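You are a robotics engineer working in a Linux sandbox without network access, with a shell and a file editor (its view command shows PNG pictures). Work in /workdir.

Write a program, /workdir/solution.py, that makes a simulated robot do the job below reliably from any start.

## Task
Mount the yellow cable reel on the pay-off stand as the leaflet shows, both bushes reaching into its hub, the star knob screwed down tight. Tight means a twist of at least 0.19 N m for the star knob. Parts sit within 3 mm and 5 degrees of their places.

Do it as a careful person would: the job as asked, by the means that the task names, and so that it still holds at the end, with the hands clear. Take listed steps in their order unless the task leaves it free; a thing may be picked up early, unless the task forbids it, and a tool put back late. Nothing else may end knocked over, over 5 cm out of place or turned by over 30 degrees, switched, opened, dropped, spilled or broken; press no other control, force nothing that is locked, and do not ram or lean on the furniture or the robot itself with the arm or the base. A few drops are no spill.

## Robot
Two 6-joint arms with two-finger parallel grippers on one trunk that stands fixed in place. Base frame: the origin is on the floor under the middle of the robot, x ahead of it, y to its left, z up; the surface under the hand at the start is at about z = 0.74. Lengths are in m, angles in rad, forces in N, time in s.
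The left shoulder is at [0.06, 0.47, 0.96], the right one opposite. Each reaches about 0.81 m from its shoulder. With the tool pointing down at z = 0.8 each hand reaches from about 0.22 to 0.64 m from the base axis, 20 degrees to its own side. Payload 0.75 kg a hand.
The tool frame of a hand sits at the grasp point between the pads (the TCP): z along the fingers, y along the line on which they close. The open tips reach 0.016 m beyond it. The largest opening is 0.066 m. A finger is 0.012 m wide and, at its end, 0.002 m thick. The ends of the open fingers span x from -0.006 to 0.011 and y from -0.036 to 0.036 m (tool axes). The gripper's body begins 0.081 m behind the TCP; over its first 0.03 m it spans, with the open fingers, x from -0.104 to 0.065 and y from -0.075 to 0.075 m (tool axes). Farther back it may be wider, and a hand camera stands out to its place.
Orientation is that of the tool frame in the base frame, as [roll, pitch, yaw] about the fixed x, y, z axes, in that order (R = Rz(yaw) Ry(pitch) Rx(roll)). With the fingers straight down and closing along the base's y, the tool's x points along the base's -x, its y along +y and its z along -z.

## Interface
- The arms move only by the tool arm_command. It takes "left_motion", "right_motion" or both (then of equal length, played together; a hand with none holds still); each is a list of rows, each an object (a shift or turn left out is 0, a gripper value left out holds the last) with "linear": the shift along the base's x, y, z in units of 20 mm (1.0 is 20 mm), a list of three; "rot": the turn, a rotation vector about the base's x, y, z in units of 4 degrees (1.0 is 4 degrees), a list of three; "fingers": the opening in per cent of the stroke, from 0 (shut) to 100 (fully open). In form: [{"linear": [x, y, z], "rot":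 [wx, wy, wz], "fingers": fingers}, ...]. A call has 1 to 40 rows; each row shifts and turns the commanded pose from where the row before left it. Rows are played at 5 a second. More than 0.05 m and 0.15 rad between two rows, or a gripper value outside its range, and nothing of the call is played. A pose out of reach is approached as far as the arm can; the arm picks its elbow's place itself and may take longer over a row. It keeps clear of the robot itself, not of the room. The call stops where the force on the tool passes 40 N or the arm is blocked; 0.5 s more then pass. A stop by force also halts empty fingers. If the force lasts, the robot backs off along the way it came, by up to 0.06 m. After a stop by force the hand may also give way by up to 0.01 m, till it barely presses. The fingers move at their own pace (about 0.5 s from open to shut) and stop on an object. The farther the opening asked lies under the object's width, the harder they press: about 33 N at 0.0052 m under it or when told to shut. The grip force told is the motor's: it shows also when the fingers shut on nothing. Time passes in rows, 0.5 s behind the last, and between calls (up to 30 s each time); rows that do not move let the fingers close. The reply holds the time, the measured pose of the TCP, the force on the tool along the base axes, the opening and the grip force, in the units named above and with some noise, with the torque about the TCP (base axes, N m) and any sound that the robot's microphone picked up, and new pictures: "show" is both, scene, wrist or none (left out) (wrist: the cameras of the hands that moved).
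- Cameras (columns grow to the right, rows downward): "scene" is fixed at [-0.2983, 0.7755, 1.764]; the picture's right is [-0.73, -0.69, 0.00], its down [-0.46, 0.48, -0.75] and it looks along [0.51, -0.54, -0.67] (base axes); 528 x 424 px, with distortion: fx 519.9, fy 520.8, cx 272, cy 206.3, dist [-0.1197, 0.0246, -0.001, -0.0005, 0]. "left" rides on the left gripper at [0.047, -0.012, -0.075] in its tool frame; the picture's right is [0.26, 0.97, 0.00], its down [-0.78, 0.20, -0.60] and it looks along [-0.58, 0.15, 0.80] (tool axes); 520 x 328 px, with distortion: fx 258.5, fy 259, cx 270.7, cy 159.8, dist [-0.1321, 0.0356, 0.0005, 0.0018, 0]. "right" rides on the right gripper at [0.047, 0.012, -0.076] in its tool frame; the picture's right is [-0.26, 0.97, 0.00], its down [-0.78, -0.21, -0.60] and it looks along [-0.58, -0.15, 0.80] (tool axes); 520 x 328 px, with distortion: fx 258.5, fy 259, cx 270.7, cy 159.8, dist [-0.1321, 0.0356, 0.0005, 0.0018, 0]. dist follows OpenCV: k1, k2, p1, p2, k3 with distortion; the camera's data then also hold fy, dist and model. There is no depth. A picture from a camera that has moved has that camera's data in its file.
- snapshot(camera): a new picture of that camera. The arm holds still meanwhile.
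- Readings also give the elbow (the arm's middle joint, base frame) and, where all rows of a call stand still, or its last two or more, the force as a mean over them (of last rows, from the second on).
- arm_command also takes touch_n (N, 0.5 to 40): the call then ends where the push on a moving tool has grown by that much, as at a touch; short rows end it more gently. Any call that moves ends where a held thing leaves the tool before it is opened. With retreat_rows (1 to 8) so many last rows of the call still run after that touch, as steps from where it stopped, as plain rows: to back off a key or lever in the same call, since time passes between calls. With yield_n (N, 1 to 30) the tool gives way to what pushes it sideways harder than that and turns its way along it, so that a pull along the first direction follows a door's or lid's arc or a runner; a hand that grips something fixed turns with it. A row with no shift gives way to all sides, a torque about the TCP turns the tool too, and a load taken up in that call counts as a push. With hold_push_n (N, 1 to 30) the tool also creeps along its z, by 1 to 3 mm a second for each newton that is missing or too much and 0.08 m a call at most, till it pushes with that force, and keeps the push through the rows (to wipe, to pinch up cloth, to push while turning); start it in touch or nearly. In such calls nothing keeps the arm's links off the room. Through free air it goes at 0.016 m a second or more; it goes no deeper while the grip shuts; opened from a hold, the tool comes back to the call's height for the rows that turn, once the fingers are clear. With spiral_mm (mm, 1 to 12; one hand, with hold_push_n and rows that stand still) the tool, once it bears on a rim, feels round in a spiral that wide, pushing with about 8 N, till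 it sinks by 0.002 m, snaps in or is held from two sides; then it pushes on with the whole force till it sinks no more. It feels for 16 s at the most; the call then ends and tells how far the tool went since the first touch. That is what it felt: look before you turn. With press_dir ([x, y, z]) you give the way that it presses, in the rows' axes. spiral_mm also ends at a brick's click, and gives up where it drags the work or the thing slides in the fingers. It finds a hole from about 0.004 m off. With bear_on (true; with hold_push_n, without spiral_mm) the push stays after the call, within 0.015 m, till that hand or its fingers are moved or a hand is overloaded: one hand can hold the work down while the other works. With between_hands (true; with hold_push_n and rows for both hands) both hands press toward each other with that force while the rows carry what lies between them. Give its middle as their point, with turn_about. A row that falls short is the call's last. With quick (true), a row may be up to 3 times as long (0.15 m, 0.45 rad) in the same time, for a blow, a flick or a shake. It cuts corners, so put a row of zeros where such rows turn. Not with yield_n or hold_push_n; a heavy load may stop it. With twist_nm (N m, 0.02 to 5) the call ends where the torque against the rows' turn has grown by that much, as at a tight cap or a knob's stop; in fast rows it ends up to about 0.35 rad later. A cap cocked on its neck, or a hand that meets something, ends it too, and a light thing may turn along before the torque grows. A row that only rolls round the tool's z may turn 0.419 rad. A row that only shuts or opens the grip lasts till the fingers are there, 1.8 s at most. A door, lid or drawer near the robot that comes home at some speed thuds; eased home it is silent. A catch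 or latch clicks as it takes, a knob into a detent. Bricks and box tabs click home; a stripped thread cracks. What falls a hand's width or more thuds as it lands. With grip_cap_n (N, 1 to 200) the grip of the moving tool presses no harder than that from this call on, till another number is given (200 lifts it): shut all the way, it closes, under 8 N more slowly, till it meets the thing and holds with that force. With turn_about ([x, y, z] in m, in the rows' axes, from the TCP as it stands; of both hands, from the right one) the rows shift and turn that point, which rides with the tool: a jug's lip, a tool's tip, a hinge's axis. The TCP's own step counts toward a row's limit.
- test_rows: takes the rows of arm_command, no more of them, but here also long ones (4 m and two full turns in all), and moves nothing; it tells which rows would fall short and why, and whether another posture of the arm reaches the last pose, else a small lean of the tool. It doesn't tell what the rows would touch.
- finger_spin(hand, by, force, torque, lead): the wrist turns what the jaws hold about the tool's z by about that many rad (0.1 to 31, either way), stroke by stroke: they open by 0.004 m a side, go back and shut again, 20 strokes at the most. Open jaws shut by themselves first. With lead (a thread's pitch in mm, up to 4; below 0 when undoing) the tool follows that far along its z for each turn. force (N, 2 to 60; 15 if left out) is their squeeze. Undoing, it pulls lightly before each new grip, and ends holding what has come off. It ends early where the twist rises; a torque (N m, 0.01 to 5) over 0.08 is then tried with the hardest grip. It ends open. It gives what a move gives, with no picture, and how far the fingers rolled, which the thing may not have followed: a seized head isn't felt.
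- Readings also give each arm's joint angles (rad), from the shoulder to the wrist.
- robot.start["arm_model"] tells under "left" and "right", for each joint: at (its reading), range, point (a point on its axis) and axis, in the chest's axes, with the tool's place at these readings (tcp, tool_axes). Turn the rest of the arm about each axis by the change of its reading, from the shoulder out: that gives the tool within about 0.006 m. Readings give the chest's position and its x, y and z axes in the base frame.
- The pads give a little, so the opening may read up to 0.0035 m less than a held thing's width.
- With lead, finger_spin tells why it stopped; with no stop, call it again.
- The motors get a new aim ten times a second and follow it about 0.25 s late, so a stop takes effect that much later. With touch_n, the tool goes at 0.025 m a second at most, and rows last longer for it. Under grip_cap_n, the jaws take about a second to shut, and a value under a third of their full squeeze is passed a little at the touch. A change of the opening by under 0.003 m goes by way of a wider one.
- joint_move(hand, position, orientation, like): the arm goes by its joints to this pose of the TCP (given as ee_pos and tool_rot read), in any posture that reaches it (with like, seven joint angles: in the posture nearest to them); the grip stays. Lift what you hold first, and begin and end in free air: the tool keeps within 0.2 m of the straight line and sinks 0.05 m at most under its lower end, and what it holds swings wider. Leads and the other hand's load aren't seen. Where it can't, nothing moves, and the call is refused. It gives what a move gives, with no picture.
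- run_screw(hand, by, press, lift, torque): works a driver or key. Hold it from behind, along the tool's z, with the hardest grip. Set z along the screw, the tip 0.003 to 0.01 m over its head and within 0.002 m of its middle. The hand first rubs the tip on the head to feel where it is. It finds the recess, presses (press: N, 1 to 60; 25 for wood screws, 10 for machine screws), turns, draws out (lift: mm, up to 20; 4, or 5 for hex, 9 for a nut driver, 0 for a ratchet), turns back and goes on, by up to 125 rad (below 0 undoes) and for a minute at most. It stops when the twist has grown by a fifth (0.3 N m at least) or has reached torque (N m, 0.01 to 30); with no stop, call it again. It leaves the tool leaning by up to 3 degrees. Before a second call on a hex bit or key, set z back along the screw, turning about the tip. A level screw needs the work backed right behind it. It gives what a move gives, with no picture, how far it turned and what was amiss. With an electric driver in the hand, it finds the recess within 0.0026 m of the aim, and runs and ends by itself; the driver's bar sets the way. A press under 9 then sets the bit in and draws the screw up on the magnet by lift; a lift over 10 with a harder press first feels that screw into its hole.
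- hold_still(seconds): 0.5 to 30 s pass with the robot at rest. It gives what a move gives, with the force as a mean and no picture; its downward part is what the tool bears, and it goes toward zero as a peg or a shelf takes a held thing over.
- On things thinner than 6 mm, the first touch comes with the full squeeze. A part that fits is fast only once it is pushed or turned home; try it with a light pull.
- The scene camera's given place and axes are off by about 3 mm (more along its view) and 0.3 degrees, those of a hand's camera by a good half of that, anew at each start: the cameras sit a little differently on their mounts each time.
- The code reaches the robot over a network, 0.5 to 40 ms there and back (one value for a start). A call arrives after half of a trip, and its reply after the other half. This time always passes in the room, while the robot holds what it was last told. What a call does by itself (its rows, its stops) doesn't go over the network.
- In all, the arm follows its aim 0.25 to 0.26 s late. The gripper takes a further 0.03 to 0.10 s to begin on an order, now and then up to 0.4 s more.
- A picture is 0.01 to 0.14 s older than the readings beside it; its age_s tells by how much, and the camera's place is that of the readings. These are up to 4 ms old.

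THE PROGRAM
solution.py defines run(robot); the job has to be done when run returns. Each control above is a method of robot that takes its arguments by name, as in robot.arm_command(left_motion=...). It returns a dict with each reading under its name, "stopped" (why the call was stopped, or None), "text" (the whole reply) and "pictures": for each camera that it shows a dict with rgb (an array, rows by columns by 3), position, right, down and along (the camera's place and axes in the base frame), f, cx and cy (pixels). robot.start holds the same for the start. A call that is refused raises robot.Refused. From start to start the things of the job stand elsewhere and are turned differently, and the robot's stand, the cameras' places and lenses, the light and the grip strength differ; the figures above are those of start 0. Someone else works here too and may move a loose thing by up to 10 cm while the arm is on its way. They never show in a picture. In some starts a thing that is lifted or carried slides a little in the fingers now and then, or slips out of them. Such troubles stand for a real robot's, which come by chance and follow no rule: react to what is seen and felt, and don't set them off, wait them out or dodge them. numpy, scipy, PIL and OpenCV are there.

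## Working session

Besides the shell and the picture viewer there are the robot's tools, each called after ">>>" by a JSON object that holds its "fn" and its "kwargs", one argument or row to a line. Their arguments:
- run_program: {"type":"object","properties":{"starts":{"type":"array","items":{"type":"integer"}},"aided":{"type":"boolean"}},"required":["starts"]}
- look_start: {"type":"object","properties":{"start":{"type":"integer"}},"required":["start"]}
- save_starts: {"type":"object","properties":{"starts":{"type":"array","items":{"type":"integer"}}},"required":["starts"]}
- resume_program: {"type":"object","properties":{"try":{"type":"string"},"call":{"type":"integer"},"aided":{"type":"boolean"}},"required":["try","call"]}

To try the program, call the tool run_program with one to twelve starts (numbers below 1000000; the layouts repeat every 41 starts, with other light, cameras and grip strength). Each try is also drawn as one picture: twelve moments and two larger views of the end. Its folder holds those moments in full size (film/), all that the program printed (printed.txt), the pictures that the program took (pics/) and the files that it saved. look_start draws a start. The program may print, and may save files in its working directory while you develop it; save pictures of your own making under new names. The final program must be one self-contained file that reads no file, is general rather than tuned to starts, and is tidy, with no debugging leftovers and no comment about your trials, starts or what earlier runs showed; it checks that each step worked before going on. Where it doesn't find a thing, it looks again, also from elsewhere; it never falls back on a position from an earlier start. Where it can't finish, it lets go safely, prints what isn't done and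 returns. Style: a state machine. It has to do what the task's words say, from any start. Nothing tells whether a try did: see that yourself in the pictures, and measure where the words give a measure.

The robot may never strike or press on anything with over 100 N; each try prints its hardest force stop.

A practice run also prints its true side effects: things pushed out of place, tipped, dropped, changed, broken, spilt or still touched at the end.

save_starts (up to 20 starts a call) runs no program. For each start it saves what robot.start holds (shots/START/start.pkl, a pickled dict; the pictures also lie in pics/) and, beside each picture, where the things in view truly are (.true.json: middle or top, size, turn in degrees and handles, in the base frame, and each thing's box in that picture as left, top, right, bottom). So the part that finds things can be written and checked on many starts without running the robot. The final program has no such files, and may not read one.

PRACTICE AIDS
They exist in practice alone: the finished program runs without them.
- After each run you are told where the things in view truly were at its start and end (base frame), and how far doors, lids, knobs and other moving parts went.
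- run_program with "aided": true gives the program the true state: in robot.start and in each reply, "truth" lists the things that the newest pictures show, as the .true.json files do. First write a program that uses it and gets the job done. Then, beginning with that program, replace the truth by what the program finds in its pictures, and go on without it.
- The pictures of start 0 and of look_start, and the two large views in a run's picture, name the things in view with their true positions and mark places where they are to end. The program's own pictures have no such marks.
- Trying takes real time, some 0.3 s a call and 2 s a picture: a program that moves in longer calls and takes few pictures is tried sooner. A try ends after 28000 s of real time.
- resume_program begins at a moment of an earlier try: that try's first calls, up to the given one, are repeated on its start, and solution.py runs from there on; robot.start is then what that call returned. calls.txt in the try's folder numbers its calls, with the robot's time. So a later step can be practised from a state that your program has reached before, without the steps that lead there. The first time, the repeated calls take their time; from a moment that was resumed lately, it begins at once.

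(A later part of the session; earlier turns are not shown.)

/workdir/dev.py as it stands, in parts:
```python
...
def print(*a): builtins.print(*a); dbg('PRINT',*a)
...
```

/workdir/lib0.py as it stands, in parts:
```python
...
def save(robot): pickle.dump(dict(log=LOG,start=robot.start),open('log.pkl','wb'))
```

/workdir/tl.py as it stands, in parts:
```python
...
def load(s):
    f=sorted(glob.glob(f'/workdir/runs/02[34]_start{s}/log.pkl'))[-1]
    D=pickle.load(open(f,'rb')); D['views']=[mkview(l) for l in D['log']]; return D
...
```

```bash
cd /workdir; cat src/50_arm.py; sed -n 305,345p src/70_job.py
```

```text
# ---------------------------------------------------------------- arms

class Trouble(Exception):
    """A step did not come out as planned."""


class Chain:
    """The six joints of an arm, from the model that the robot gives."""

    def __init__(self, model, chest):
        self.used = [i for i, axis in enumerate(model["axis"]) if np.linalg.norm(axis) > 0.5]
        axes = np.array(model["axis"])[self.used] @ chest[:3, :3].T
        self.axes = axes / np.linalg.norm(axes, axis=1)[:, None]
        self.points = apply(chest, np.array(model["point"])[self.used])
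        self.at = np.array(model["at"])[self.used]
        self.home = chest @ make_pose(model["tcp"], np.array(model["tool_axes"]).T)
        self.low, self.high = np.array(model["range"])[self.used].T
        self.shoulder = self.points[1]

    def forward(self, joints):
        """The tool's pose and the Jacobian (turn, then shift) at these joint angles."""
        turn, shift = np.eye(3), np.zeros(3)
        axes, points = np.empty((6, 3)), np.empty((6, 3))
        for i, change in enumerate(joints - self.at):
            axes[i], points[i] = turn @ self.axes[i], turn @ self.points[i] + shift
            turn = turn @ rotation(self.axes[i] * change)
            shift = points[i] - turn @ self.points[i]
        pose = np.eye(4)
        pose[:3, :3], pose[:3, 3] = turn @ self.home[:3, :3], turn @ self.home[:3, 3] + shift
        return pose, np.vstack([axes.T, np.cross(axes, pose[:3, 3] - points).T])

    def solve(self, goal, joints):
        """Joint angles near the given ones that reach the goal, or None."""
        for _ in range(30):
            pose, jacobian = self.forward(joints)
            miss = step_between(pose, goal)
            if np.abs(miss).max() < 1e-6:
                return joints
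            step = np.linalg.solve(jacobian.T @ jacobian + 1e-7 * np.eye(6), jacobian.T @ miss)
            joints = joints + step * min(1.0, 0.4 / np.abs(step).max())
            joints[2] = max(joints[2], ELBOW_STRAIGHT + 0.01)
        return None


ELBOW_STRAIGHT = 0.197
# Friction holds each joint back from its command by about this much.
DEAD_BAND = np.array([0.10, 0.75, 0.40, 0.12, 0.15, 0.14]) * DEG
# How far off the readings may be: joints, camera turn and shift, foot of the arm.
ERROR_SPREAD = np.r_[np.array([2, 1, 1, 3, 3, 2]) * DEG, [0.3 * DEG] * 3, [0.7 * MM] * 3, [3 * MM] * 3]
# An upward force on the tool beyond this is more than the joints' friction.
BEARING_FORCE = 6
FULL_OPENING = 66 * MM
WRIST = np.array([0, 0, -0.2])
ROW_TIME, ROW_SHIFT, ROW_TURN = 0.2, 0.049, 0.148
PATH_TURN = 0.13


def rows_for(step):
    """The fewest equal rows that make this turn and shift."""
    count = int(max(np.linalg.norm(step[:3]) / ROW_TURN, np.linalg.norm(step[3:]) / ROW_SHIFT)) + 1
    return [{"linear": (step[3:] / count / 0.02).tolist(), "rot": (step[:3] / count / (4 * DEG)).tolist()}] * count


def line(start, goal, speed):
    """Poses, one a row, that lead straight to the goal at about this speed (m/s)."""
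    step = step_between(start, goal)
    count = int(max(np.linalg.norm(step[3:]) / (speed * ROW_TIME), np.linalg.norm(step[:3]) / PATH_TURN)) + 1
    return [nudged(start, step * (k + 1) / count) for k in range(count)]


def finger_row(opening):
    return {"fingers": 100 * min(opening / FULL_OPENING, 1.0)}


class HandView(View):
    """A picture from a hand, with the readings that go with it."""

    def __init__(self, picture, arm):
        super().__init__(picture, None, opening=arm.opening)
        self.arm, self.joints = arm, arm.joints
        self.place()

    def place(self):
        """Put the camera where the present calibration has it."""
        self.pose = self.arm.camera_at(self.joints, self.arm.errors)
        self.tool = self.arm.tool_at(self.joints, self.arm.errors)

    def shift(self, correction):
        self.pose, self.tool = correction @ self.pose, correction @ self.tool


class Arm:
    """One arm. All poses are true ones: the readings corrected by the estimated errors."""

    def __init__(self, robot, side):
        self.robot, self.side = robot, side
        start = robot.start
        chest = make_pose(start["chest position"], np.array(start["chest axes"]).T)
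        self.chain = Chain(start["arm_model"][side], chest)
        self.errors = np.zeros(len(ERROR_SPREAD))
        self.take(start)
        self.aim = self.joints
        self.told_mount = inverse(self.chain.forward(self.joints)[0]) @ camera_pose(start["pictures"][side])
        self.mount_information = np.eye(3) / (2 * MM) ** 2
        self.mount_shift = np.zeros(3)
        self.measure_mount(start["pictures"][side])
        self.laden = False

    def take(self, reply):
        """Store a reply's readings; the joints are refined from the finer tool pose."""
        roll, pitch, yaw = reply[self.side + "_tool_rot"]
        axes = rotation(UP * yaw) @ rotation([0, pitch, 0]) @ rotation([roll, 0, 0])
        told = np.array(reply[self.side + "_joint angles"])[self.chain.used]
        self.joints = self.refined(told, make_pose(reply[self.side + "_ee_pos"], axes))
        self.opening = reply[self.side + "_gripper_width"]
        self.force = np.array(reply[self.side + "_ft_force"])
        self.torque = np.array(reply[self.side + "_torque"])
        self.stopped = reply["stopped"]

    def refined(self, joints, told_pose):
        pose, jacobian = self.chain.forward(joints)
        weight = np.array([0.3, 0.3, 0.3, 1, 1, 1])
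        a, b = jacobian * weight[:, None], step_between(pose, told_pose) * weight
        return joints + np.linalg.solve(a.T @ a + 1e-4 * np.eye(6), a.T @ b)

    def tool_at(self, joints, errors):
        return nudged(self.chain.forward(joints + errors[:6])[0], np.r_[0, 0, 0, errors[12:]])

    def camera_at(self, joints, errors):
        mount = nudged(self.told_mount, errors[6:12] + np.r_[0, 0, 0, self.mount_shift])
        return self.tool_at(joints, errors) @ mount

    @property
    def pose(self):
        return self.tool_at(self.joints, self.errors)

    @property
    def band(self):
        return DEAD_BAND * [1, 1.35 if self.laden else 1, 1, 1, 1, 1]

    def lead(self):
        """How far the joints' command is ahead of them, as far as friction can account for it."""
        return np.clip(self.aim - self.joints, -self.band, self.band)

    def joints_for(self, goal, near):
        """The joint readings at which the tool is truly at the goal, or None."""
        joints = self.chain.solve(nudged(goal, np.r_[0, 0, 0, -self.errors[12:]]), near + self.errors[:6])
        return None if joints is None else joints - self.errors[:6]

    def bearing(self, point):
        offset = np.asarray(point)[:2] - self.chain.shoulder[:2]
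        return np.arctan2(offset[1], offset[0])

    def radius(self, points):
        return level_distance(points, self.chain.shoulder)

    def stretch(self, goal):
        return np.linalg.norm(apply(goal, WRIST) - self.chain.shoulder)

    def reaches(self, goal, bend=25 * DEG):
        """Whether the goal is reached with a bent elbow and the wrist clear of its limits."""
        if not 0.2 < self.stretch(goal) < 0.61:
            return False
        wrist = apply(goal, WRIST)
        waist = self.bearing(wrist) * self.chain.axes[0, 2]
        roll = wrapped(yaw_of(goal) + np.pi - self.bearing(wrist))
        joints = self.joints_for(goal, np.array([waist, 0.4, 1.4, 0, 1.2, -roll * self.chain.axes[0, 2]]))
        return (joints is not None and joints[2] > ELBOW_STRAIGHT + bend and joints[4] > 0.3
                and abs(joints[3]) < 1.4 and np.all(joints > self.chain.low + 0.1)
                and np.all(joints < self.chain.high - 0.1))

    def command(self, rows, **options):
        self.take(self.robot.arm_command(**{self.side + "_motion": rows}, **options))
        if self.stopped or "hold_push_n" in options:
            self.aim = self.joints

    def follow(self, path, rest=0, fingers=None, free=True, **options):
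        """Play tool poses, one a row, leading each joint by its dead band.

        In free air a stop is a trouble, and what the arm misses is made up for in its next
        move; against something (free is False) neither holds.
        """
        start, joints, aim = self.joints, self.joints, self.aim
        lag, sense = self.lead(), np.zeros(6)
        rows = [] if fingers is None else [finger_row(fingers)]
        for goal in path:
            ahead = self.joints_for(goal, joints)
            if ahead is None:
                raise Trouble(f"the {self.side} hand cannot reach a pose on its way")
            sense = np.where(np.abs(ahead - joints) > 0.03 * DEG, np.sign(ahead - joints), sense)
            joints, before = ahead, self.chain.forward(aim)[0]
            aim = ahead + np.where(sense == 0, lag, sense * self.band)
            rows += rows_for(step_between(before, self.chain.forward(aim)[0]))
        rows += [{}] * rest
        for first in range(0, len(rows), 40):
            self.command(rows[first:first + 40], **options)
            if self.stopped and free:
                raise Trouble(f"the {self.side} arm was stopped: {self.stopped}")
            if self.stopped:
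                return
        self.aim = aim
        if free:
            moved = self.joints - start
            lag = np.where(sense == 0, np.sign(moved), sense) * self.band
            self.aim = self.joints + np.where(np.abs(moved) > 0.1 * DEG, lag, self.lead())

    def move(self, goal, speed, **options):
        self.follow(line(self.pose, goal, speed), **options)

    def rise(self, goal, speed):
        """Lift the tool to the goal; where the arm is too short for that, it leans outward."""
        outward = np.r_[heading(self.bearing(goal[:3, 3]) - np.pi / 2) * DEG, 0, 0, 0]
        goals = [nudged(goal, outward * lean) for lean in range(30)]
        self.move(next((pose for pose in goals if self.stretch(pose) < 0.598), goal), speed)

    def settle(self, goal, within, slack, held=np.eye(4), tries=5):
        """Correct until the tool, or the pose held in it, is within and slack of its goal.

        within counts sideways and slack in height. The shoulder and the elbow stick most,
        so they are left alone where the other joints will do; a laden shoulder is never raised.
        """
        allowed = np.r_[[1.2 * DEG] * 3, within, within, slack]
        weight = np.array([1, 1, 1, 3, 3, 1])
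        for _ in range(tries):
            now = self.pose
            miss = step_between(now @ held, goal @ held) / allowed
            if max(np.linalg.norm(miss[:3]), np.linalg.norm(miss[3:5]), abs(miss[5])) < 1:
                return
            jacobian = self.chain.forward(self.joints + self.errors[:6])[1]
            jacobian[3:] += np.cross(jacobian[:3].T, now[:3, :3] @ held[:3, 3]).T
            jacobian = jacobian / allowed[:, None]
            for used in ([0, 3, 4, 5], [0, 2, 3, 4, 5], [0, 1, 2, 3, 4, 5]):
                step = np.zeros(6)
                step[used] = np.linalg.lstsq(jacobian[:, used] * weight[:, None], miss * weight, rcond=None)[0]
                if step[1] >= 0 or not self.laden:
                    change = step
                if np.abs(miss - jacobian @ change).max() < 0.6:
                    break
            self.follow([self.tool_at(self.joints + 0.8 * change, self.errors)], rest=1)

    def ease_off(self):
        """Raise the command bit by bit while the fingertips bear on something."""
        for _ in range(4):
            if self.force[2] > BEARING_FORCE:
                self.command(rows_for(np.r_[0, 0, 0, 1.5 * MM * UP]) + [{}])

    def grip(self, opening, **options):
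        self.command([finger_row(opening)], **options)

    def look(self):
        """A picture from this hand at rest."""
        reply = self.robot.arm_command(**{self.side + "_motion": [{}]}, show="wrist")
        self.take(reply)
        picture = reply["pictures"].get(self.side) or self.robot.snapshot(camera=self.side)["pictures"][self.side]
        if self.opening > FULL_OPENING - 2 * MM:
            self.measure_mount(picture)
        return HandView(picture, self)

    def measure_mount(self, picture):
        """Find how the camera sits on its mount from the open fingers in its picture."""
        view = View(picture, nudged(self.told_mount, np.r_[0, 0, 0, self.mount_shift]))
        known = np.trace(self.mount_information) > 1e8
        spans = (2.5, 1.5) if known else (16, 10, 6, 3, 1.5)
        fit = align(view, Fingers(self.opening), np.eye(4), [1e-6] * 3 + [3 * MM] * 3, spans)
        if fit.support > 0.6:
            self.mount_information += fit.information[3:, 3:]
            self.mount_shift -= np.linalg.solve(self.mount_information, fit.information[3:, 3:] @ fit.position)

            self.room.take_in(self.views, parts)
        self.views = []
        return self.choose

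    def search(self):
        """Look for a part that is not where it was: round its last place first, then all over the table."""
        part = self.part
        near = [*(self.arm.pose if part.pose is None else part.pose)[:2, 3], TABLE_Z]
        part.pose = None
        self.park(self.watcher)
        views = list(filter(None, [self.look_at(self.arm, near, 0.38, turn, -5) for turn in (-35, 35)]))
        examined = []
        for places in ([], *TABLE_VIEWS):
            for arm in (self.arm, self.watcher) if places else ():
                views += self.look_round(arm, places)
            if part in self.room.take_in(views, self.room.parts if places else [part]):
                if part.lifted:
                    self.examine(part.body.middle(part.pose))
                return self.choose
            for place in self.room.likely_places(views, part)[:3]:
                if all(np.linalg.norm(place - other) > 15 * MM for other in examined):
                    examined.append(place)
                    if self.examine(place):
                        level = tilt_of(part.pose) < LEVEL and not part.upside_down
                        return self.judge if level and self.room.on_spindle(part.pose) else self.choose
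        print(f"The {part.name} is nowhere to be seen.")
        return self.give_up

    def choose(self):
        """Plan the way of the next part."""
        self.plan = None
        if self.part.pose is None:
            return self.search
        self.count_attempt()
        self.plan = make_plan(self.room, self.arms, self.part)
        self.arm, self.setbacks = self.plan.grip.arm, 0
        return self.approach

    def approach(self):
        """Look at the part from close by."""
        part, grip = self.part, self.plan.grip
```

```bash
cd /workdir; python - <<'E'
import json,glob,numpy as np
from PIL import Image
fs=sorted(glob.glob('runs/053_start441/pics/*.png'))
fs=[f for f in fs if 378<=int(f.split('/')[-1][:3])<=408]
ims=[]
for f in fs:
    j=json.load(open(f[:-4]+'.json'))
    print(f, np.round(j['position'],3), np.round(j['along'],2))
    ims.append(Image.open(f).convert('RGB'))
W,H=ims[0].size
sh=Image.new('RGB',(W*3,H*((len(ims)+2)//3)))
for k,i in enumerate(ims): sh.paste(i,((k%3)*W,(k//3)*H))
sh.save('view/a.png')
E
for r in 039_start56 046_start206 047_start273 048_start34 048_start36 050_start324 052_start339 044_start127 039_start48 037_start0 035_start3 025_start5; do echo == $r; grep -h "left the tool" runs/$r/printed.txt | cut -c1-80; grep -B3 "left the tool" runs/$r/dbg.txt 2>/dev/null | cut -c1-160 | head -8; done
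```

```text
runs/053_start441/pics/381_right.png [ 0.324 -0.124  1.01 ] [ 0.65  0.55 -0.53]
runs/053_start441/pics/385_right.png [ 0.468 -0.143  0.861] [ 0.53  0.71 -0.45]
runs/053_start441/pics/392_right.png [ 0.482 -0.123  0.843] [ 0.54  0.71 -0.46]
runs/053_start441/pics/399_right.png [ 0.359 -0.063  1.083] [ 0.57 -0.08 -0.82]
runs/053_start441/pics/402_right.png [ 0.476 -0.224  1.082] [ 0.26  0.57 -0.78]
runs/053_start441/pics/404_right.png [ 0.237 -0.144  1.072] [ 0.25  0.17 -0.95]
runs/053_start441/pics/406_right.png [ 0.406 -0.32   1.036] [ 0.59  0.08 -0.8 ]
runs/053_start441/pics/408_right.png [ 0.291 -0.349  1.125] [ 0.47  0.07 -0.88]
== 039_start56
Trouble: the right arm was stopped: stopped in row 7 (right hand): the held thin
Trouble: the right arm was stopped: stopped in row 7 (right hand): the held thin
    245 grip w46.4 F [ 0.  -0.1 -0.3]
    247 look_in_hand knob s0.92 n85 d[ 0.1 -0.7  0.4] r[ 0.8 -0.3 -0. ] at[ -12.5 -130.7   28.7] tilt0.6 true [0.436, -0.21, 0.782] t0 y8.0
247 t381 CARRY
   [stop 248] stopped in row 7 (right hand): the held thing left the tool; the commanded pose is now the measured one
   [248] {'heard': 'thud'}
PRINT Trouble: the right arm was stopped: stopped in row 7 (right hand): the held thing left the tool; the commanded pose is now the measured one.
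--
    469 look_in_hand knob s0.54 n50 d[-1.5 -0.6  0.9] r[-0.2  0.8  0.4] at[  23.3 -210.2   19.9] tilt1.5 true [0.474, -0.289, 0.78] t179 y-52.0
== 046_start206
Trouble: the left arm was stopped: stopped in row 1 (left hand): the held thing 
Trouble: the left arm was stopped: stopped in row 7 (left hand): the held thing 
    78 grip w27.4 F [-2.6  6.2  2.7]
    80 look_in_hand lower s0.70 n85 d[ 2.2 -0.9  0.8] r[-0.  -1.3 -0. ] at[-108.5 -144.6   26.2] tilt1.2 true [0.286, -0.073, 0.78] t0 y36.0
80 t135 CARRY
   [stop 82] stopped in row 1 (left hand): the held thing left the tool; the commanded pose is now the measured one
PRINT Trouble: the left arm was stopped: stopped in row 1 (left hand): the held thing left the tool; the commanded pose is now the measured one.
--
    144 grip w37.4 F [ 0.6 -0.2  4.2]
    146 look_in_hand reel s0.89 n105 d[ 0.1 -0.6  0.8] r[-0.4 -0.7  0. ] at[ 83.  193.9  22.5] tilt0.5 true [0.483, 0.262, 0.797] t0 y86.0
== 047_start273
Trouble: the left arm was stopped: stopped in row 10 (left hand): the held thing
    111 grip w37.4 F [1.7 0.2 3.5]
    113 look_in_hand reel s0.74 n87 d[-1.3 -0.3  0.7] r[-0.2 -0.1  0. ] at[-84.1 329.9  29.5] tilt0.4 
113 t160 CARRY
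   [stop 115] stopped in row 10 (left hand): the held thing left the tool; the commanded pose is now the measured one
   [115] {'heard': 'thud'}
PRINT Trouble: the left arm was stopped: stopped in row 10 (left hand): the held thing left the tool; the commanded pose is now the measured one.
== 048_start34
Trouble: the left arm was stopped: stopped in row 7 (left hand): the held thing 
Trouble: the left arm was stopped: stopped in row 7 (left hand): the held thing 
== 048_start36
Trouble: the left arm was stopped: stopped in row 3 (left hand): the held thing 
== 050_start324
Trouble: the left arm was stopped: stopped in row 7 (left hand): the held thing 
    116 grip w36.8 F [-2.6  1.8  3.3]
    118 look_in_hand reel s0.85 n96 d[-0.2 -1.   0.4] r[-0.4 -0.4  0. ] at[ 33.1 220.1  23.8] tilt0.3 true [0.433, 0.139, 0.797] t0 y-25.0
118 t160 CARRY
   [stop 120] stopped in row 7 (left hand): the held thing left the tool; the commanded pose is now the measured one
PRINT Trouble: the left arm was stopped: stopped in row 7 (left hand): the held thing left the tool; the commanded pose is now the measured one.
== 052_start339
Trouble: the left arm was stopped: stopped in row 7 (left hand): the held thing 
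    295 approach spring s0.73 n47 d[-0.3 -0.7 -0.7] r[ 0. -0. -0.] at[-164.1  -68.1   -0.7] tilt0.0 true [0.233, 0.003, 0.751] t180 y-146.0
295 t422 PICK
    304 grip w26.7 F [ 1.8 -3.2  7.9]
   [stop 306] stopped in row 1 (left hand): the held thing left the tool; the commanded pose is now the measured one
--
    329 grip w25.7 F [ 0.6 -3.3  8.5]
    331 look_in_hand spring s0.81 n27 d[ 0.9 -0.2  0.7] r[-0.7  0.2  0. ] at[-163.4  -68.6   28.8] tilt0.7 true [0.232, 0.003, 0.779] t180 y-134.0
331 t472 CARRY
== 044_start127
Trouble: the left arm was stopped: stopped in row 4 (left hand): the held thing 
PRINT Trouble: the left arm was stopped: stopped in row 3 (left hand): the force on the tool passed its limit at 57 N (the readings are from after the stop); th
105 t186 RECOVER
106 t187 PUT_DOWN
   [stop 107] stopped in row 4 (left hand): the held thing left the tool; the commanded pose is now the measured one
PRINT Trouble: the left arm was stopped: stopped in row 4 (left hand): the held thing left the tool; the commanded pose is now the measured one.
== 039_start48
Trouble: the right arm was stopped: stopped in row 12 (right hand): the held thi
    49 grip w53.4 F [-1.8 -2.1  3.9]
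    51 look_in_hand disc s0.89 n82 d[-0.2  0.3  0.7] r[0.3 0.7 0. ] at[  32.8 -371.4   31. ] tilt1.1 true [0.429, -0.3, 0.777] t1 y-8.0
51 t87 CARRY
   [stop 53] stopped in row 12 (right hand): the held thing left the tool; the commanded pose is now the measured one
   [53] {'heard': 'thud'}
PRINT Trouble: the right arm was stopped: stopped in row 12 (right hand): the held thing left the tool; the commanded pose is now the measured one.
== 037_start0
Trouble: the right arm was stopped: stopped in row 3 (right hand): the held thin
PRINT Trouble: the right hand cannot reach a pose on its way.
163 t230 RECOVER
164 t230 CARRY
   [stop 166] stopped in row 3 (right hand): the held thing left the tool; the commanded pose is now the measured one
PRINT Trouble: the right arm was stopped: stopped in row 3 (right hand): the held thing left the tool; the commanded pose is now the measured one.
== 035_start3
Trouble: the right arm was stopped: stopped in row 7 (right hand): the held thin
    136 grip w37.7 F [-0.5  1.1  5.7]
    138 look_in_hand reel s0.83 n101 d[0.5 0.5 0.1] r[ 0.7 -0.6 -0. ] at[-208.    76.9   16.5] tilt0.8 true [0.34, -0.002, 0.793] t1 y-22.0
138 t217 CARRY
   [stop 139] stopped in row 7 (right hand): the held thing left the tool; the commanded pose is now the measured one
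PRINT Trouble: the right arm was stopped: stopped in row 7 (right hand): the held thing left the tool; the commanded pose is now the measured one.
== 025_start5
Trouble: the left arm was stopped: stopped in row 6 (left hand): the held thing 
    171 grip w36.6 F [-2.   1.   2.3]
    173 look_in_hand reel s0.79 n95 d[-0.6  0.9  0.9] r[-0.  -1.1 -0. ] at[-80.  305.4  28.3] tilt0.1 true [0.422, 0.426, 0.8] t0 y-145.0
173 t253 CARRY
   [stop 174] stopped in row 6 (left hand): the held thing left the tool; the commanded pose is now the measured one
PRINT Trouble: the left arm was stopped: stopped in row 6 (left hand): the held thing left the tool; the commanded pose is now the measured one.
```

View /workdir/view/a.png

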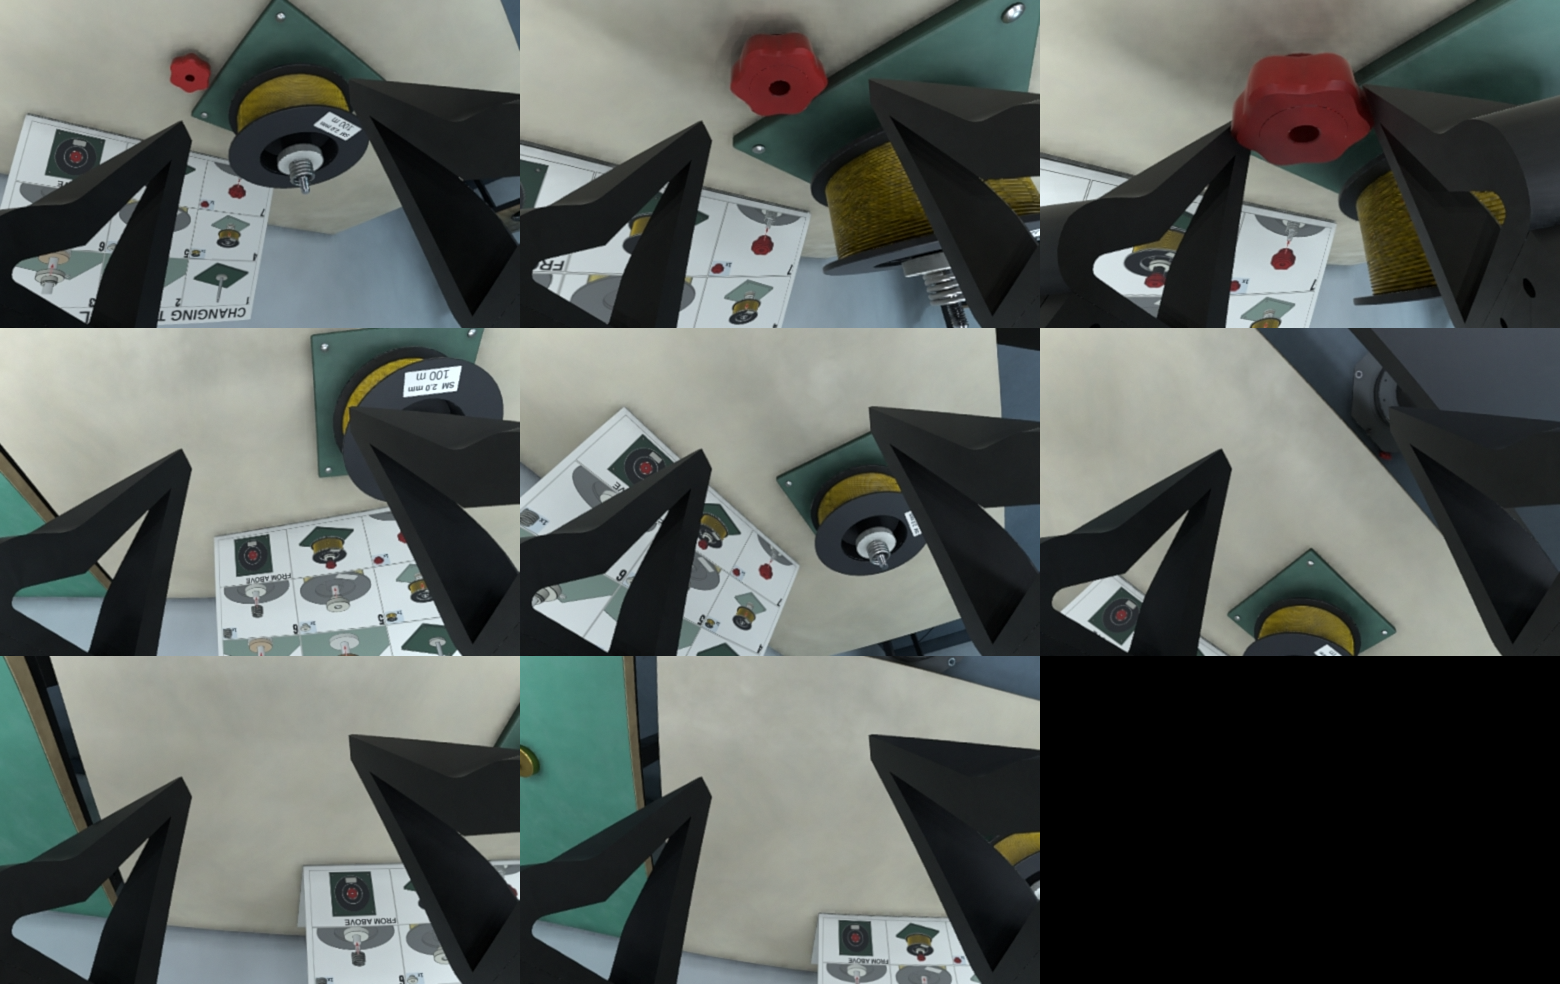

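```bash
cd /workdir; grep -n "PRINT The upper bush is mounted" runs/052_start339/dbg.txt; awk '/PRINT The upper bush is mounted/{f=1} f' runs/052_start339/dbg.txt | cut -c1-190 | head -150
```

```text
97:PRINT The upper bush is mounted.
PRINT The upper bush is mounted.
199 t265 CHOOSE
    plan spring right lean 35 turn -30 cost 6.2 at [ 0.444 -0.125  0.74 ] stop None
199 t265 APPROACH
    203 approach spring s0.87 n57 d[-1.6  0.   1.4] r[ 0. -0.  0.] at[  46.9 -201.9    1.4] tilt0.0 true [0.441, -0.131, 0.751] t0 y-76.0
203 t274 PICK
    211 grip w26.9 F [-2.7 -2.5  2.4]
    213 look_in_hand spring s0.90 n40 d[ 0.3 -0.7  0.3] r[-1.3 -4.4 -0.3] at[  46.8 -203.4   29.1] tilt4.1 true [0.441, -0.132, 0.778] t1 y-76.0
PRINT Trouble: TEST DROP.
217 t292 RECOVER
220 t295 SEARCH
    233 SPACE spring n3 s0.00 t18 at[0.397 0.302 0.751] 1s true [0.443, -0.134, 0.753] t90 y-107.0
    240 SPACE spring n3 s0.33 t72 at[0.39  0.11  0.856] 1s true [0.443, -0.134, 0.753] t90 y-107.0
    247 SPACE spring n3 s0.01 t54 at[0.466 0.216 0.751] 1s true [0.443, -0.134, 0.753] t90 y-107.0
    268 SPACE spring n3 s0.67 t90 at[ 0.448 -0.129  0.751] 1s true [0.443, -0.134, 0.753] t90 y-107.0
268 t374 CHOOSE
    plan spring right lean -45 turn -50 cost 8.0 at [ 0.459 -0.131  0.754] stop (array([0.235, 0.005, 0.74 ]), 0, -120)
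268 t374 APPROACH
    271 COILS s0.85 d[ 2.5 -4.   0. ] at[ 0.451 -0.133  0.754] true [0.443, -0.134, 0.753] t90 y-107.0
271 t381 CHOOSE
    plan spring right lean -45 turn -50 cost 9.3 at [ 0.461 -0.136  0.754] stop (array([0.235, 0.005, 0.74 ]), 0, -120)
271 t381 APPROACH
    275 COILS s0.81 d[-2.  1.  0.] at[ 0.449 -0.132  0.754] true [0.443, -0.134, 0.753] t90 y-107.0
275 t387 PICK
    280 grip w26.8 F [-2.8 -4.7  3. ]
    282 look_in_hand spring s0.76 n28 d[-1.1 -0.6 -0.5] r[ 1.5  5.4 -5.3] at[  58.9 -211.1   42.9] tilt84.6 true [0.442, -0.136, 0.783] t90 y-106.0
282 t395 PUT_DOWN
    286 look_in_hand spring s0.77 n27 d[-0.6  0.5  2.9] r[ 1.5  0.7 -0. ] at[-168.3  -68.6   36.4] tilt2.1 true [0.227, 0.003, 0.788] t179 y-146.0
290 t410 CHOOSE
    plan spring left lean 5 turn -100 cost 5.0 at [0.235 0.005 0.74 ] stop None
290 t410 APPROACH
    295 approach spring s0.73 n47 d[-0.3 -0.7 -0.7] r[ 0. -0. -0.] at[-164.1  -68.1   -0.7] tilt0.0 true [0.233, 0.003, 0.751] t180 y-146.0
295 t422 PICK
    304 grip w26.7 F [ 1.8 -3.2  7.9]
   [stop 306] stopped in row 1 (left hand): the held thing left the tool; the commanded pose is now the measured one
PRINT Trouble: the spring is not in the fingers.
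306 t434 RECOVER
309 t438 SEARCH
    322 SPACE spring n3 s0.85 t18 at[0.237 0.004 0.751] 1s true [0.233, 0.002, 0.751] t180 y-135.0
322 t458 CHOOSE
    plan spring left lean 5 turn -100 cost 5.0 at [0.237 0.004 0.74 ] stop None
322 t458 APPROACH
    325 approach spring s0.68 n43 d[-0.4 -0.8 -0.1] r[ 0. -0. -0.] at[-163.9  -68.8   -0.1] tilt0.0 true [0.233, 0.002, 0.751] t180 y-135.0
325 t466 PICK
    329 grip w25.7 F [ 0.6 -3.3  8.5]
    331 look_in_hand spring s0.81 n27 d[ 0.9 -0.2  0.7] r[-0.7  0.2  0. ] at[-163.4  -68.6   28.8] tilt0.7 true [0.232, 0.003, 0.779] t180 y-134.0
331 t472 CARRY
   [stop 332] stopped in row 7 (left hand): the held thing left the tool; the commanded pose is now the measured one
PRINT Trouble: the left arm was stopped: stopped in row 7 (left hand): the held thing left the tool; the commanded pose is now the measured one.
332 t475 RECOVER
335 t477 SEARCH
    348 SPACE spring n3 s0.68 t90 at[ 0.267 -0.027  0.751] 1s true [0.263, -0.029, 0.753] t90 y-111.0
348 t501 CHOOSE
    plan spring right lean 75 turn 90 cost 14.6 at [ 0.277 -0.032  0.754] stop (array([ 0.4  , -0.175,  0.745]), 30, 90)
348 t501 APPROACH
    352 COILS s0.72 d[-4.  1.  0.] at[ 0.263 -0.026  0.754] true [0.263, -0.029, 0.753] t90 y-111.0
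352 t510 CHOOSE
    plan spring right lean 75 turn 100 cost 22.4 at [ 0.273 -0.03   0.754] stop (array([ 0.4  , -0.175,  0.745]), 30, 90)
352 t510 APPROACH
    356 COILS s0.77 d[ 0. -0.  0.] at[ 0.263 -0.026  0.754] true [0.263, -0.029, 0.753] t90 y-111.0
356 t516 CHOOSE
    plan spring left lean 75 turn -120 cost 57.9 at [ 0.274 -0.028  0.754] stop (array([0.49 , 0.605, 0.745]), 30, 90)
356 t516 APPROACH
    361 COILS s0.79 d[0.5 2.  0. ] at[ 0.264 -0.024  0.754] true [0.263, -0.029, 0.753] t90 y-111.0
361 t532 CHOOSE
    plan spring right lean 75 turn 100 cost 22.7 at [ 0.274 -0.028  0.754] stop (array([ 0.4  , -0.175,  0.745]), 30, 90)
361 t532 APPROACH
    366 COILS s0.79 d[-1. -2.  0.] at[ 0.263 -0.026  0.754] true [0.263, -0.029, 0.753] t90 y-111.0
366 t548 CHOOSE
    plan spring left lean 75 turn -120 cost 55.5 at [ 0.273 -0.028  0.754] stop (array([0.49 , 0.605, 0.745]), 30, 90)
366 t548 APPROACH
    371 COILS s0.75 d[-0.5  1.5  0. ] at[ 0.262 -0.025  0.754] true [0.263, -0.029, 0.753] t90 y-111.0
371 t564 CHOOSE
    plan spring right lean 75 turn 100 cost 23.5 at [ 0.272 -0.028  0.754] stop (array([ 0.4  , -0.175,  0.745]), 30, 90)
371 t564 APPROACH
    376 COILS s0.75 d[ 1.5 -2.   0. ] at[ 0.264 -0.027  0.754] true [0.263, -0.029, 0.753] t90 y-111.0
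376 t580 PICK
    386 grip w0.0 F [2.2 2.9 1.3]
PRINT Trouble: the spring is not in the fingers.
386 t588 RECOVER
389 t593 SEARCH
    403 SPACE spring n3 s0.08 t54 at[0.567 0.101 0.751] 1s true [0.263, -0.029, 0.753] t90 y-111.0
    411 SPACE spring n3 s0.67 t90 at[ 0.267 -0.028  0.751] 1s true [0.263, -0.029, 0.753] t90 y-111.0
411 t633 CHOOSE
    plan spring right lean 75 turn 90 cost 14.5 at [ 0.276 -0.032  0.754] stop (array([ 0.4  , -0.175,  0.745]), 30, 90)
411 t633 APPROACH
    415 COILS s0.72 d[-3.5  1.5  0. ] at[ 0.263 -0.026  0.754] true [0.263, -0.029, 0.753] t90 y-111.0
415 t641 CHOOSE
    plan spring right lean 75 turn 100 cost 22.4 at [ 0.273 -0.03   0.754] stop (array([ 0.4  , -0.175,  0.745]), 30, 90)
415 t641 APPROACH
    419 COILS s0.78 d[ 0.5 -0.5  0. ] at[ 0.264 -0.027  0.754] true [0.263, -0.029, 0.753] t90 y-111.0
419 t648 CHOOSE
    plan spring left lean 75 turn -120 cost 59.3 at [ 0.274 -0.029  0.754] stop (array([0.49 , 0.605, 0.745]), 30, 90)
419 t648 APPROACH
    424 COILS s0.72 d[-1.5  1.5  0. ] at[ 0.262 -0.025  0.754] true [0.263, -0.029, 0.753] t90 y-111.0
424 t664 CHOOSE
    plan spring left lean 75 turn -120 cost 19.2 at [ 0.273 -0.026  0.754] stop (array([0.49 , 0.605, 0.745]), 30, 90)
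424 t664 APPROACH
    429 COILS s0.74 d[-0.5 -0.   0. ] at[ 0.262 -0.025  0.754] true [0.263, -0.029, 0.753] t90 y-111.0
429 t670 CHOOSE
    plan spring left lean 75 turn -120 cost 53.0 at [ 0.272 -0.027  0.754] stop (array([0.49 , 0.605, 0.745]), 30, 90)
429 t670 APPROACH
    433 COILS s0.76 d[ 1.5 -0.   0. ] at[ 0.263 -0.025  0.754] true [0.263, -0.029, 0.753] t90 y-111.0
433 t676 CHOOSE
    plan spring right lean 75 turn 100 cost 22.7 at [ 0.273 -0.029  0.754] stop (array([ 0.4  , -0.175,  0.745]), 30, 90)
433 t676 APPROACH
    438 COILS s0.78 d[-1. -2.  0.] at[ 0.262 -0.027  0.754] true [0.263, -0.029, 0.753] t90 y-111.0
438 t692 CHOOSE
    plan spring left lean 75 turn -120 cost 51.6 at [ 0.273 -0.029  0.754] stop (array([0.49 , 0.605, 0.745]), 30, 90)
438 t692 APPROACH
    443 COILS s0.77 d[0.5 2.  0. ] at[ 0.263 -0.025  0.754] true [0.263, -0.029, 0.753] t90 y-111.0
443 t708 CHOOSE
    plan spring right lean 75 turn 100 cost 23.0 at [ 0.273 -0.029  0.754] stop (array([ 0.4  , -0.175,  0.745]), 30, 90)
443 t708 APPROACH
    448 COILS s0.77 d[ 1.  -1.5  0. ] at[ 0.264 -0.027  0.754] true [0.263, -0.029, 0.753] t90 y-111.0
448 t724 CHOOSE
    plan spring left lean 75 turn -120 cost 59.3 at [ 0.274 -0.029  0.754] stop (array([0.49 , 0.605, 0.745]), 30, 90)
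448 t724 APPROACH
    453 COILS s0.77 d[-1.   2.5  0. ] at[ 0.263 -0.024  0.754] true [0.263, -0.029, 0.753] t90 y-111.0
453 t740 CHOOSE
    plan spring right lean 75 turn 100 cost 23.4 at [ 0.273 -0.028  0.754] stop (array([ 0.4  , -0.175,  0.745]), 30, 90)
453 t740 APPROACH
    458 COILS s0.77 d[ 0.5 -2.   0. ] at[ 0.263 -0.026  0.754] true [0.263, -0.029, 0.753] t90 y-111.0
458 t756 CHOOSE
    plan spring left lean 75 turn -120 cost 57.9 at [ 0.274 -0.028  0.754] stop (array([0.49 , 0.605, 0.745]), 30, 90)
458 t756 APPROACH
    463 COILS s0.79 d[-1.5  1.   0. ] at[ 0.262 -0.025  0.754] true [0.263, -0.029, 0.753] t90 y-111.0
463 t772 CHOOSE
    plan spring right lean 75 turn 100 cost 23.7 at [ 0.272 -0.029  0.754] stop (array([ 0.4  , -0.175,  0.745]), 30, 90)
463 t772 APPROACH
    468 COILS s0.74 d[ 1.5 -1.   0. ] at[ 0.263 -0.026  0.754] true [0.263, -0.029, 0.753] t90 y-111.0
468 t788 CHOOSE
    plan spring left lean 75 turn -120 cost 57.9 at [ 0.274 -0.028  0.754] stop (array([0.49 , 0.605, 0.745]), 30, 90)
468 t788 APPROACH
    473 COILS s0.76 d[-1.  1.  0.] at[ 0.262 -0.025  0.754] true [0.263, -0.029, 0.753] t90 y-111.0
473 t804 CHOOSE
    plan spring right lean 75 turn 100 cost 23.4 at [ 0.272 -0.029  0.754] stop (array([ 0.4  , -0.175,  0.745]), 30, 90)
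473 t804 APPROACH
    478 COILS s0.76 d[ 1.5 -1.   0. ] at[ 0.264 -0.026  0.754] true [0.263, -0.029, 0.753] t90 y-111.0
478 t820 CHOOSE
    plan spring left lean 75 turn -120 cost 60.5 at [ 0.274 -0.028  0.754] stop (array([0.49 , 0.605, 0.745]), 30, 90)
478 t820 APPROACH
    483 COILS s0.75 d[-0.5  1.   0. ] at[ 0.263 -0.025  0.754] true [0.263, -0.029, 0.753] t90 y-111.0
483 t836 CHOOSE
    plan spring right lean 75 turn 100 cost 22.7 at [ 0.273 -0.029  0.754] stop (array([ 0.4  , -0.175,  0.745]), 30, 90)
483 t836 APPROACH
    488 COILS s0.73 d[-0.5 -1.   0. ] at[ 0.263 -0.026  0.754] true [0.263, -0.029, 0.753] t90 y-111.0
488 t852 CHOOSE
    plan spring left lean 75 turn -120 cost 55.5 at [ 0.273 -0.028  0.754] stop (array([0.49 , 0.605, 0.745]), 30, 90)
488 t852 APPROACH
```

```bash
cd /workdir; grep -E "^(37[5-9]|38[0-7]) " runs/052_start339/replies.txt | cut -c1-260; cat tl.py | head -60; cat dev.py | head -120
```

```text
import pickle,glob,time,sys
exec(''.join(open(f).read() for f in sorted(glob.glob('/workdir/src/[1-6]*.py'))))
np.set_printoptions(linewidth=200,suppress=True)
def mkview(l):
    v=View(dict(rgb=l['rgb'],f=l['focal'][0],fy=l['focal'][1],cx=l['centre'][0],cy=l['centre'][1],dist=l['dist']),l['pose'],l['tool'],l['opening']); return v
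def crop(v,c,half,size=400,pts=(),gamma=1.0,label=''):
    u=v.project(np.array(c,float)); s=size/(2*half)
    M=np.array([[-s,0,size/2+s*u[0]],[0,-s,size/2+s*u[1]]])
    im=cv2.warpAffine((255*(v.rgb[:,:,::-1]/255)**gamma).astype(np.uint8),M,(size,size),flags=cv2.INTER_CUBIC)
    for P,col in pts:
        for q in v.project(P)@M[:,:2].T+M[:,2]: cv2.circle(im,(int(q[0]*16),int(q[1]*16)),14,col,-1,cv2.LINE_AA,4)
    cv2.putText(im,label,(3,14),0,0.45,(0,0,255),1)
    return im
def sheet(ims,cols,name='/workdir/view/a.png'):
    ims=list(ims)
    while len(ims)%cols: ims.append(np.zeros_like(ims[0]))
    cv2.imwrite(name,np.vstack([np.hstack(ims[i:i+cols]) for i in range(0,len(ims),cols)]))
import os
def load(s):
    f=sorted(glob.glob(f'/workdir/runs/02[34]_start{s}/log.pkl'))[-1]
    D=pickle.load(open(f,'rb')); D['views']=[mkview(l) for l in D['log']]; return D
def bgr(v): return v.rgb[:,:,::-1].astype(np.uint8)
BODY=dict(disc=DISC,lower=NECK_UP_BUSH,upper=NECK_DOWN_BUSH,reel=REEL,spring=SPRING,knob=KNOB)
def truths(D):
    T={}
    for t in D['truth']:
        n=t['name'].split()[-1]
        if n=='bush': n='lower' if t['tilt']<90 else 'upper'
        T[n]=np.array(t['centre'])
    return T
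def see(v,n,g,reach=.02):
    b=BODY[n]; p=search(v,b,g,reach); p=search(v,b,p,.003)
    return align(v,b,p,[.3*DEG]*2+[.1 if b.symmetry else 1e-4]+[.003,.003,.0015],(2,1.5,1.5))
for b,m,f in ((DISC,'cork',(11,26)),(NECK_UP_BUSH,'white',(11,23)),(NECK_DOWN_BUSH,'white',(11,23)),(REEL,'black',(0,78)),(SPRING,'steel',(0,12)),(KNOB,'red',(7,20))):
    if not hasattr(b,'material'): b.material,b.face=m,np.array(f)*MM
def final_views(s):
    D=load(s)
    class Rb: start=pickle.load(open(f'/workdir/shots/{s}/start.pkl','rb'))
    A={}
    for h,e,m in zip(('left','right'),D['errors'],D['mount']):
        a=A[h]=Arm(Rb,h); a.errors=e; a.mount_shift=m
    V=[]
    for v,l in zip(D['views'],D['log']):
        if 'joints' in l:
            a=A[l['side']]; v.pose=a.camera_at(l['joints'],a.errors); v.tool=a.tool_at(l['joints'],a.errors); v.tag=l['tag']; V.append(v)
    D['arms']=A
    return D,V


# ================================================================ development harness
import re, pickle, sys, traceback, builtins, time
np.set_printoptions(linewidth=200,suppress=True)
LOG=[]; CHECK={}; DBG=open('dbg.txt','w')
def dbg(*a): builtins.print(*a,file=DBG,flush=True)
def print(*a): builtins.print(*a); dbg('PRINT',*a)
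class Spy:
    def __init__(s,r): s.r=r; s.start=r.start; s.Refused=r.Refused; s.n=0; s.t=0; s.truth=[]; s.f=open('replies.txt','w')
    def __getattr__(s,k):
        def call(**kw):
            x=getattr(s.r,k)(**kw); s.n+=1
            s.t=x.get('t',s.t)
            if x.get('pictures'): s.truth=x.get('truth',[])
            opts={a:(len(b) if 'motion' in a else b) for a,b in kw.items()}; side='left' if 'left_motion' in kw else 'right'
            s.f.write(f'--- {s.n} {k} {opts}\n'+' | '.join(l for l in x.get('text','').split('\n') if not l.startswith(('chest','truth','left' if side=='right' else 'right')) and 'elbow' not in l)[:900]+'\n'); s.f.flush()
            if x.get('stopped'): dbg('   [stop %d] %s'%(s.n,x['stopped']))
            extra={a:b for a,b in x.items() if not a.startswith(('left','right','chest','stop')) and a not in('t','stopped','text','pictures','truth','taken')}
            if extra: dbg('   [%d]'%s.n,extra)
            return x
        return call
NAMES={id(DISC):'disc',id(NECK_UP_BUSH):'lower',id(NECK_DOWN_BUSH):'upper',id(REEL):'reel',id(SPRING):'spring',id(KNOB):'knob',id(HUB_UP_KNOB):'knob'}
def true_of(n,near):
    c=[t for t in JOB.robot.truth if t['name'].split()[-1]==('bush' if n in('lower','upper') else n)]
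    if not c: return ''
    t=min(c,key=lambda t:np.linalg.norm(np.array(t['centre'])-near)); return 'true %s t%s y%s'%(t['centre'],t['tilt'],t['yaw'])
_align=align
def align(view,shape,guess,spread,spans,hidden=None,bearing=0.0):
    f=_align(view,shape,guess,spread,spans,hidden,bearing)
    who=sys._getframe(1).f_code.co_name; who2=sys._getframe(2).f_code.co_name
    if who in('locate','fit_stand'): who=who2
    if who not in('measure_mount','<listcomp>','confirm','refined'):
        n=NAMES.get(id(shape),'stand'); e=step_between(guess,f.pose); S=JOB.room.stand
        rel=(f.position-(S[:3,3] if S is not None else 0))*1e3
        if who!='calibrate' and not(who=='watch' and spans[0]==8) and not(who=='find_on_spindle' and f.support<.4):
            dbg('    %d %s %s s%.2f n%d d%s r%s at%s tilt%.1f'%(JOB.robot.n,who,n,f.support,f.count,(e[3:]*1e3).round(1),np.degrees(e[:3]).round(1),rel.round(1),tilt_of(f.pose)/DEG),true_of(n,f.position) if n!='stand' else '')
        if hasattr(view,'entry'): view.entry['fits'].append(dict(who=who,n=n,guess=guess,pose=f.pose,support=f.support,cam=view.pose,tool=view.tool))
    return f
_look=Arm.look
def look(self):
    v=_look(self)
    v.entry=dict(call=JOB.robot.n,state=STATE[0],png=cv2.imencode('.png',v.rgb.astype(np.uint8))[1],focal=v.focal,centre=v.centre,dist=v.dist,pose=v.pose,tool=v.tool,opening=v.opening,side=self.side,joints=v.joints,fits=[],truth=JOB.robot.truth,other=[(a.pose,a.opening) for a in JOB.arms if a is not self][0]); LOG.append(v.entry); return v
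Arm.look=look
STATE=['']
def snapshot(j):
    ai=lambda a:j.arms.index(a); P=j.plan
    return dict(arms=[dict(errors=a.errors,mount_shift=a.mount_shift.copy(),mount_information=a.mount_information.copy(),aim=a.aim,laden=a.laden,told_mount=a.told_mount,chain=dict(a.chain.__dict__)) for a in j.arms],
        stand=j.room.stand,leaflet=j.room.leaflet,top=None if j.room.table_top is None else np.packbits(j.room.table_top),parts=[(None if p.pose is None else p.pose.copy(),p.mounted) for p in j.room.parts],flipped=[p.upside_down for p in j.room.parts],arm=ai(j.arm),held=j.held,
        plan=P and (j.room.parts.index(P.part),P.grip.cost,ai(P.grip.arm),P.grip.lean,P.grip.yaw,P.stop,P.stop_yaw),strokes=j.strokes and (ai(j.strokes.arm),*j.strokes[1:]))
def restore(j,c):
    for a,d in zip(j.arms,c['arms']):
        d=dict(d); a.chain.__dict__.update(d.pop('chain')); a.__dict__.update(d)
    j.room.calibration.stand=c['stand']; j.room.leaflet=c['leaflet']; j.room.table_top=np.unpackbits(c['top']).reshape(len(MAP_X),-1)>0
    for p,(q,m) in zip(j.room.parts,c['parts']): p.pose,p.mounted=q,m
    j.arm=j.arms[c['arm']]; j.held=c['held']; P=c['plan']; S=c['strokes']
    j.plan=P and Plan(j.room.parts[P[0]],Grip(P[1],j.arms[P[2]],P[3],P[4]),P[5],P[6]); j.strokes=S and Strokes(j.arms[S[0]],*S[1:])
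def wrap(name):
    f=getattr(Job,name)
    def g(self,*a,**k):
        STATE[0]=name; CHECK[self.robot.n,name]=snapshot(self)
        dbg('%d t%.0f %s'%(self.robot.n,self.robot.t,name.upper()))
        r=f(self,*a,**k)
        if name=='choose' and self.plan:
            P=self.plan; dbg('    plan',P.part.name,P.grip.arm.side,'lean',round(P.grip.lean/DEG),'turn',round((P.grip.yaw-P.grip.arm.bearing(P.part.pose[:3,3]))/DEG),'cost %.1f'%P.grip.cost,'at',P.part.pose[:3,3].round(3),'stop',None if P.stop is None else (P.stop[:3,3].round(3),round(tilt_of(P.stop)/DEG),round((P.stop_yaw-P.grip.arm.bearing(P.stop[:3,3]))/DEG)))
        if name=='survey': dbg('    stand',self.room.foot.round(4),[np.degrees(a.errors[:6]).round(1) for a in self.arms],[None if p.pose is None else p.pose[:2,3].round(3) for p in self.room.parts])
        return r
    setattr(Job,name,g)
for _n in 'calibrate survey search choose approach pick put_down carry thread thread_spring seat_reel jiggle check judge start_knob try_knob screw tighten inspect recover give_up'.split(): wrap(_n)
_fis=fit_in_space
def fit_in_space(views,body,place):
    t0=time.time(); f=_fis(views,body,place); p,s=f.pose,f.support; m=body.middle(p)
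    dbg('    %d SPACE %s%s n%d s%.2f t%.0f at%s %.0fs'%(JOB.robot.n,NAMES[id(body)],'^'*(body is HUB_UP_KNOB),len(views),s,tilt_of(p)/DEG,m.round(3),time.time()-t0),true_of(NAMES[id(body)],m))
    return f
_command=Arm.command
def command(self,rows,**o):
    _command(self,rows,**o); j=JOB; fr=[sys._getframe(k).f_code.co_name for k in range(1,5)]
    if STATE[0] in('thread','thread_spring','start_knob','try_knob','put_down','seat_reel') and self is j.arm and j.held is not None and ('lower_to' in fr or 'hold_push_n' in o or o=={} and fr[0]=='follow' and fr[1]=='start_knob'):
        dbg('    %d held at'%j.robot.n,((j.held_pose()[:3,3]-j.room.foot)*1e3).round(1),'F',self.force,'off',(j.offset*1e3).round(1))
    if STATE[0]=='screw' and 'twist_nm' in o or STATE[0]=='tighten' and fr[1]=='tighten':
        dbg('    %d turn %d w%.1f F'%(j.robot.n,j.hand_turn()/DEG,self.opening*1e3),self.force,'M',self.torque)
    if STATE[0]=='pick' and 'grip_cap_n' in o:
        dbg('    %d grip w%.1f F'%(j.robot.n,self.opening*1e3),self.force)
Arm.command=command
def run(robot):
    global JOB
    spy=Spy(robot); chosen=None
    for path,n,name,then in RESUME:
        t=float(re.search(r'--- %d .*\nt: ([0-9.]+)'%n,open(f'/workdir/runs/{path}/replies.txt').read()).group(1))
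        if abs(t-robot.start.get('t',-9))<2.5: chosen=path,n,name,then
    if chosen:
        path,n,name,then=chosen; s=int(path.split('start')[1]); spy.n=n; spy.t=robot.start['t']
        spy.start=pickle.load(open(f'/workdir/runs/{path}/log.pkl','rb')).get('start') or pickle.load(open(f'/workdir/shots/{s%41}/start.pkl','rb'))
    else: assert robot.start['t']<1,robot.start['t']
    JOB=Job.__new__(Job); JOB.robot=spy; JOB.room=Room(Calibration([]),[]); JOB.__init__(spy); state=JOB.calibrate
    if chosen:
        restore(JOB,pickle.load(open(f'/workdir/runs/{path}/log.pkl','rb'))['check'][n,name]); state=getattr(JOB,then)
        for a in JOB.arms: a.take(robot.start)
    try:
        JOB.run(state)
        dbg('end t%.0f'%spy.t,[(t['name'].split()[-1],t['centre'],t['tilt']) for t in spy.snapshot(camera='scene').get('truth',[])])
    finally: pickle.dump(dict(log=LOG,check=CHECK,start={k:spy.start[k] for k in spy.start if k not in('pictures','truth')}|dict(pictures={k:spy.start['pictures'][k] for k in('left','right')})),open('log.pkl','wb'))
_fc=fit_coils
def fit_coils(views,place,turns):
    f=_fc(views,place,turns)
    if len(views)==1:
        dbg('    %d COILS s%.2f d%s at%s'%(JOB.robot.n,f.support,((SPRING.middle(f.pose)-place)*1e3).round(1),SPRING.middle(f.pose).round(3)),true_of('spring',place))
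        views[0].entry['fits'].append(dict(who='coils',n='spring',guess=f.pose,pose=f.pose,support=f.support,cam=views[0].pose,tool=views[0].tool))
    return f
```

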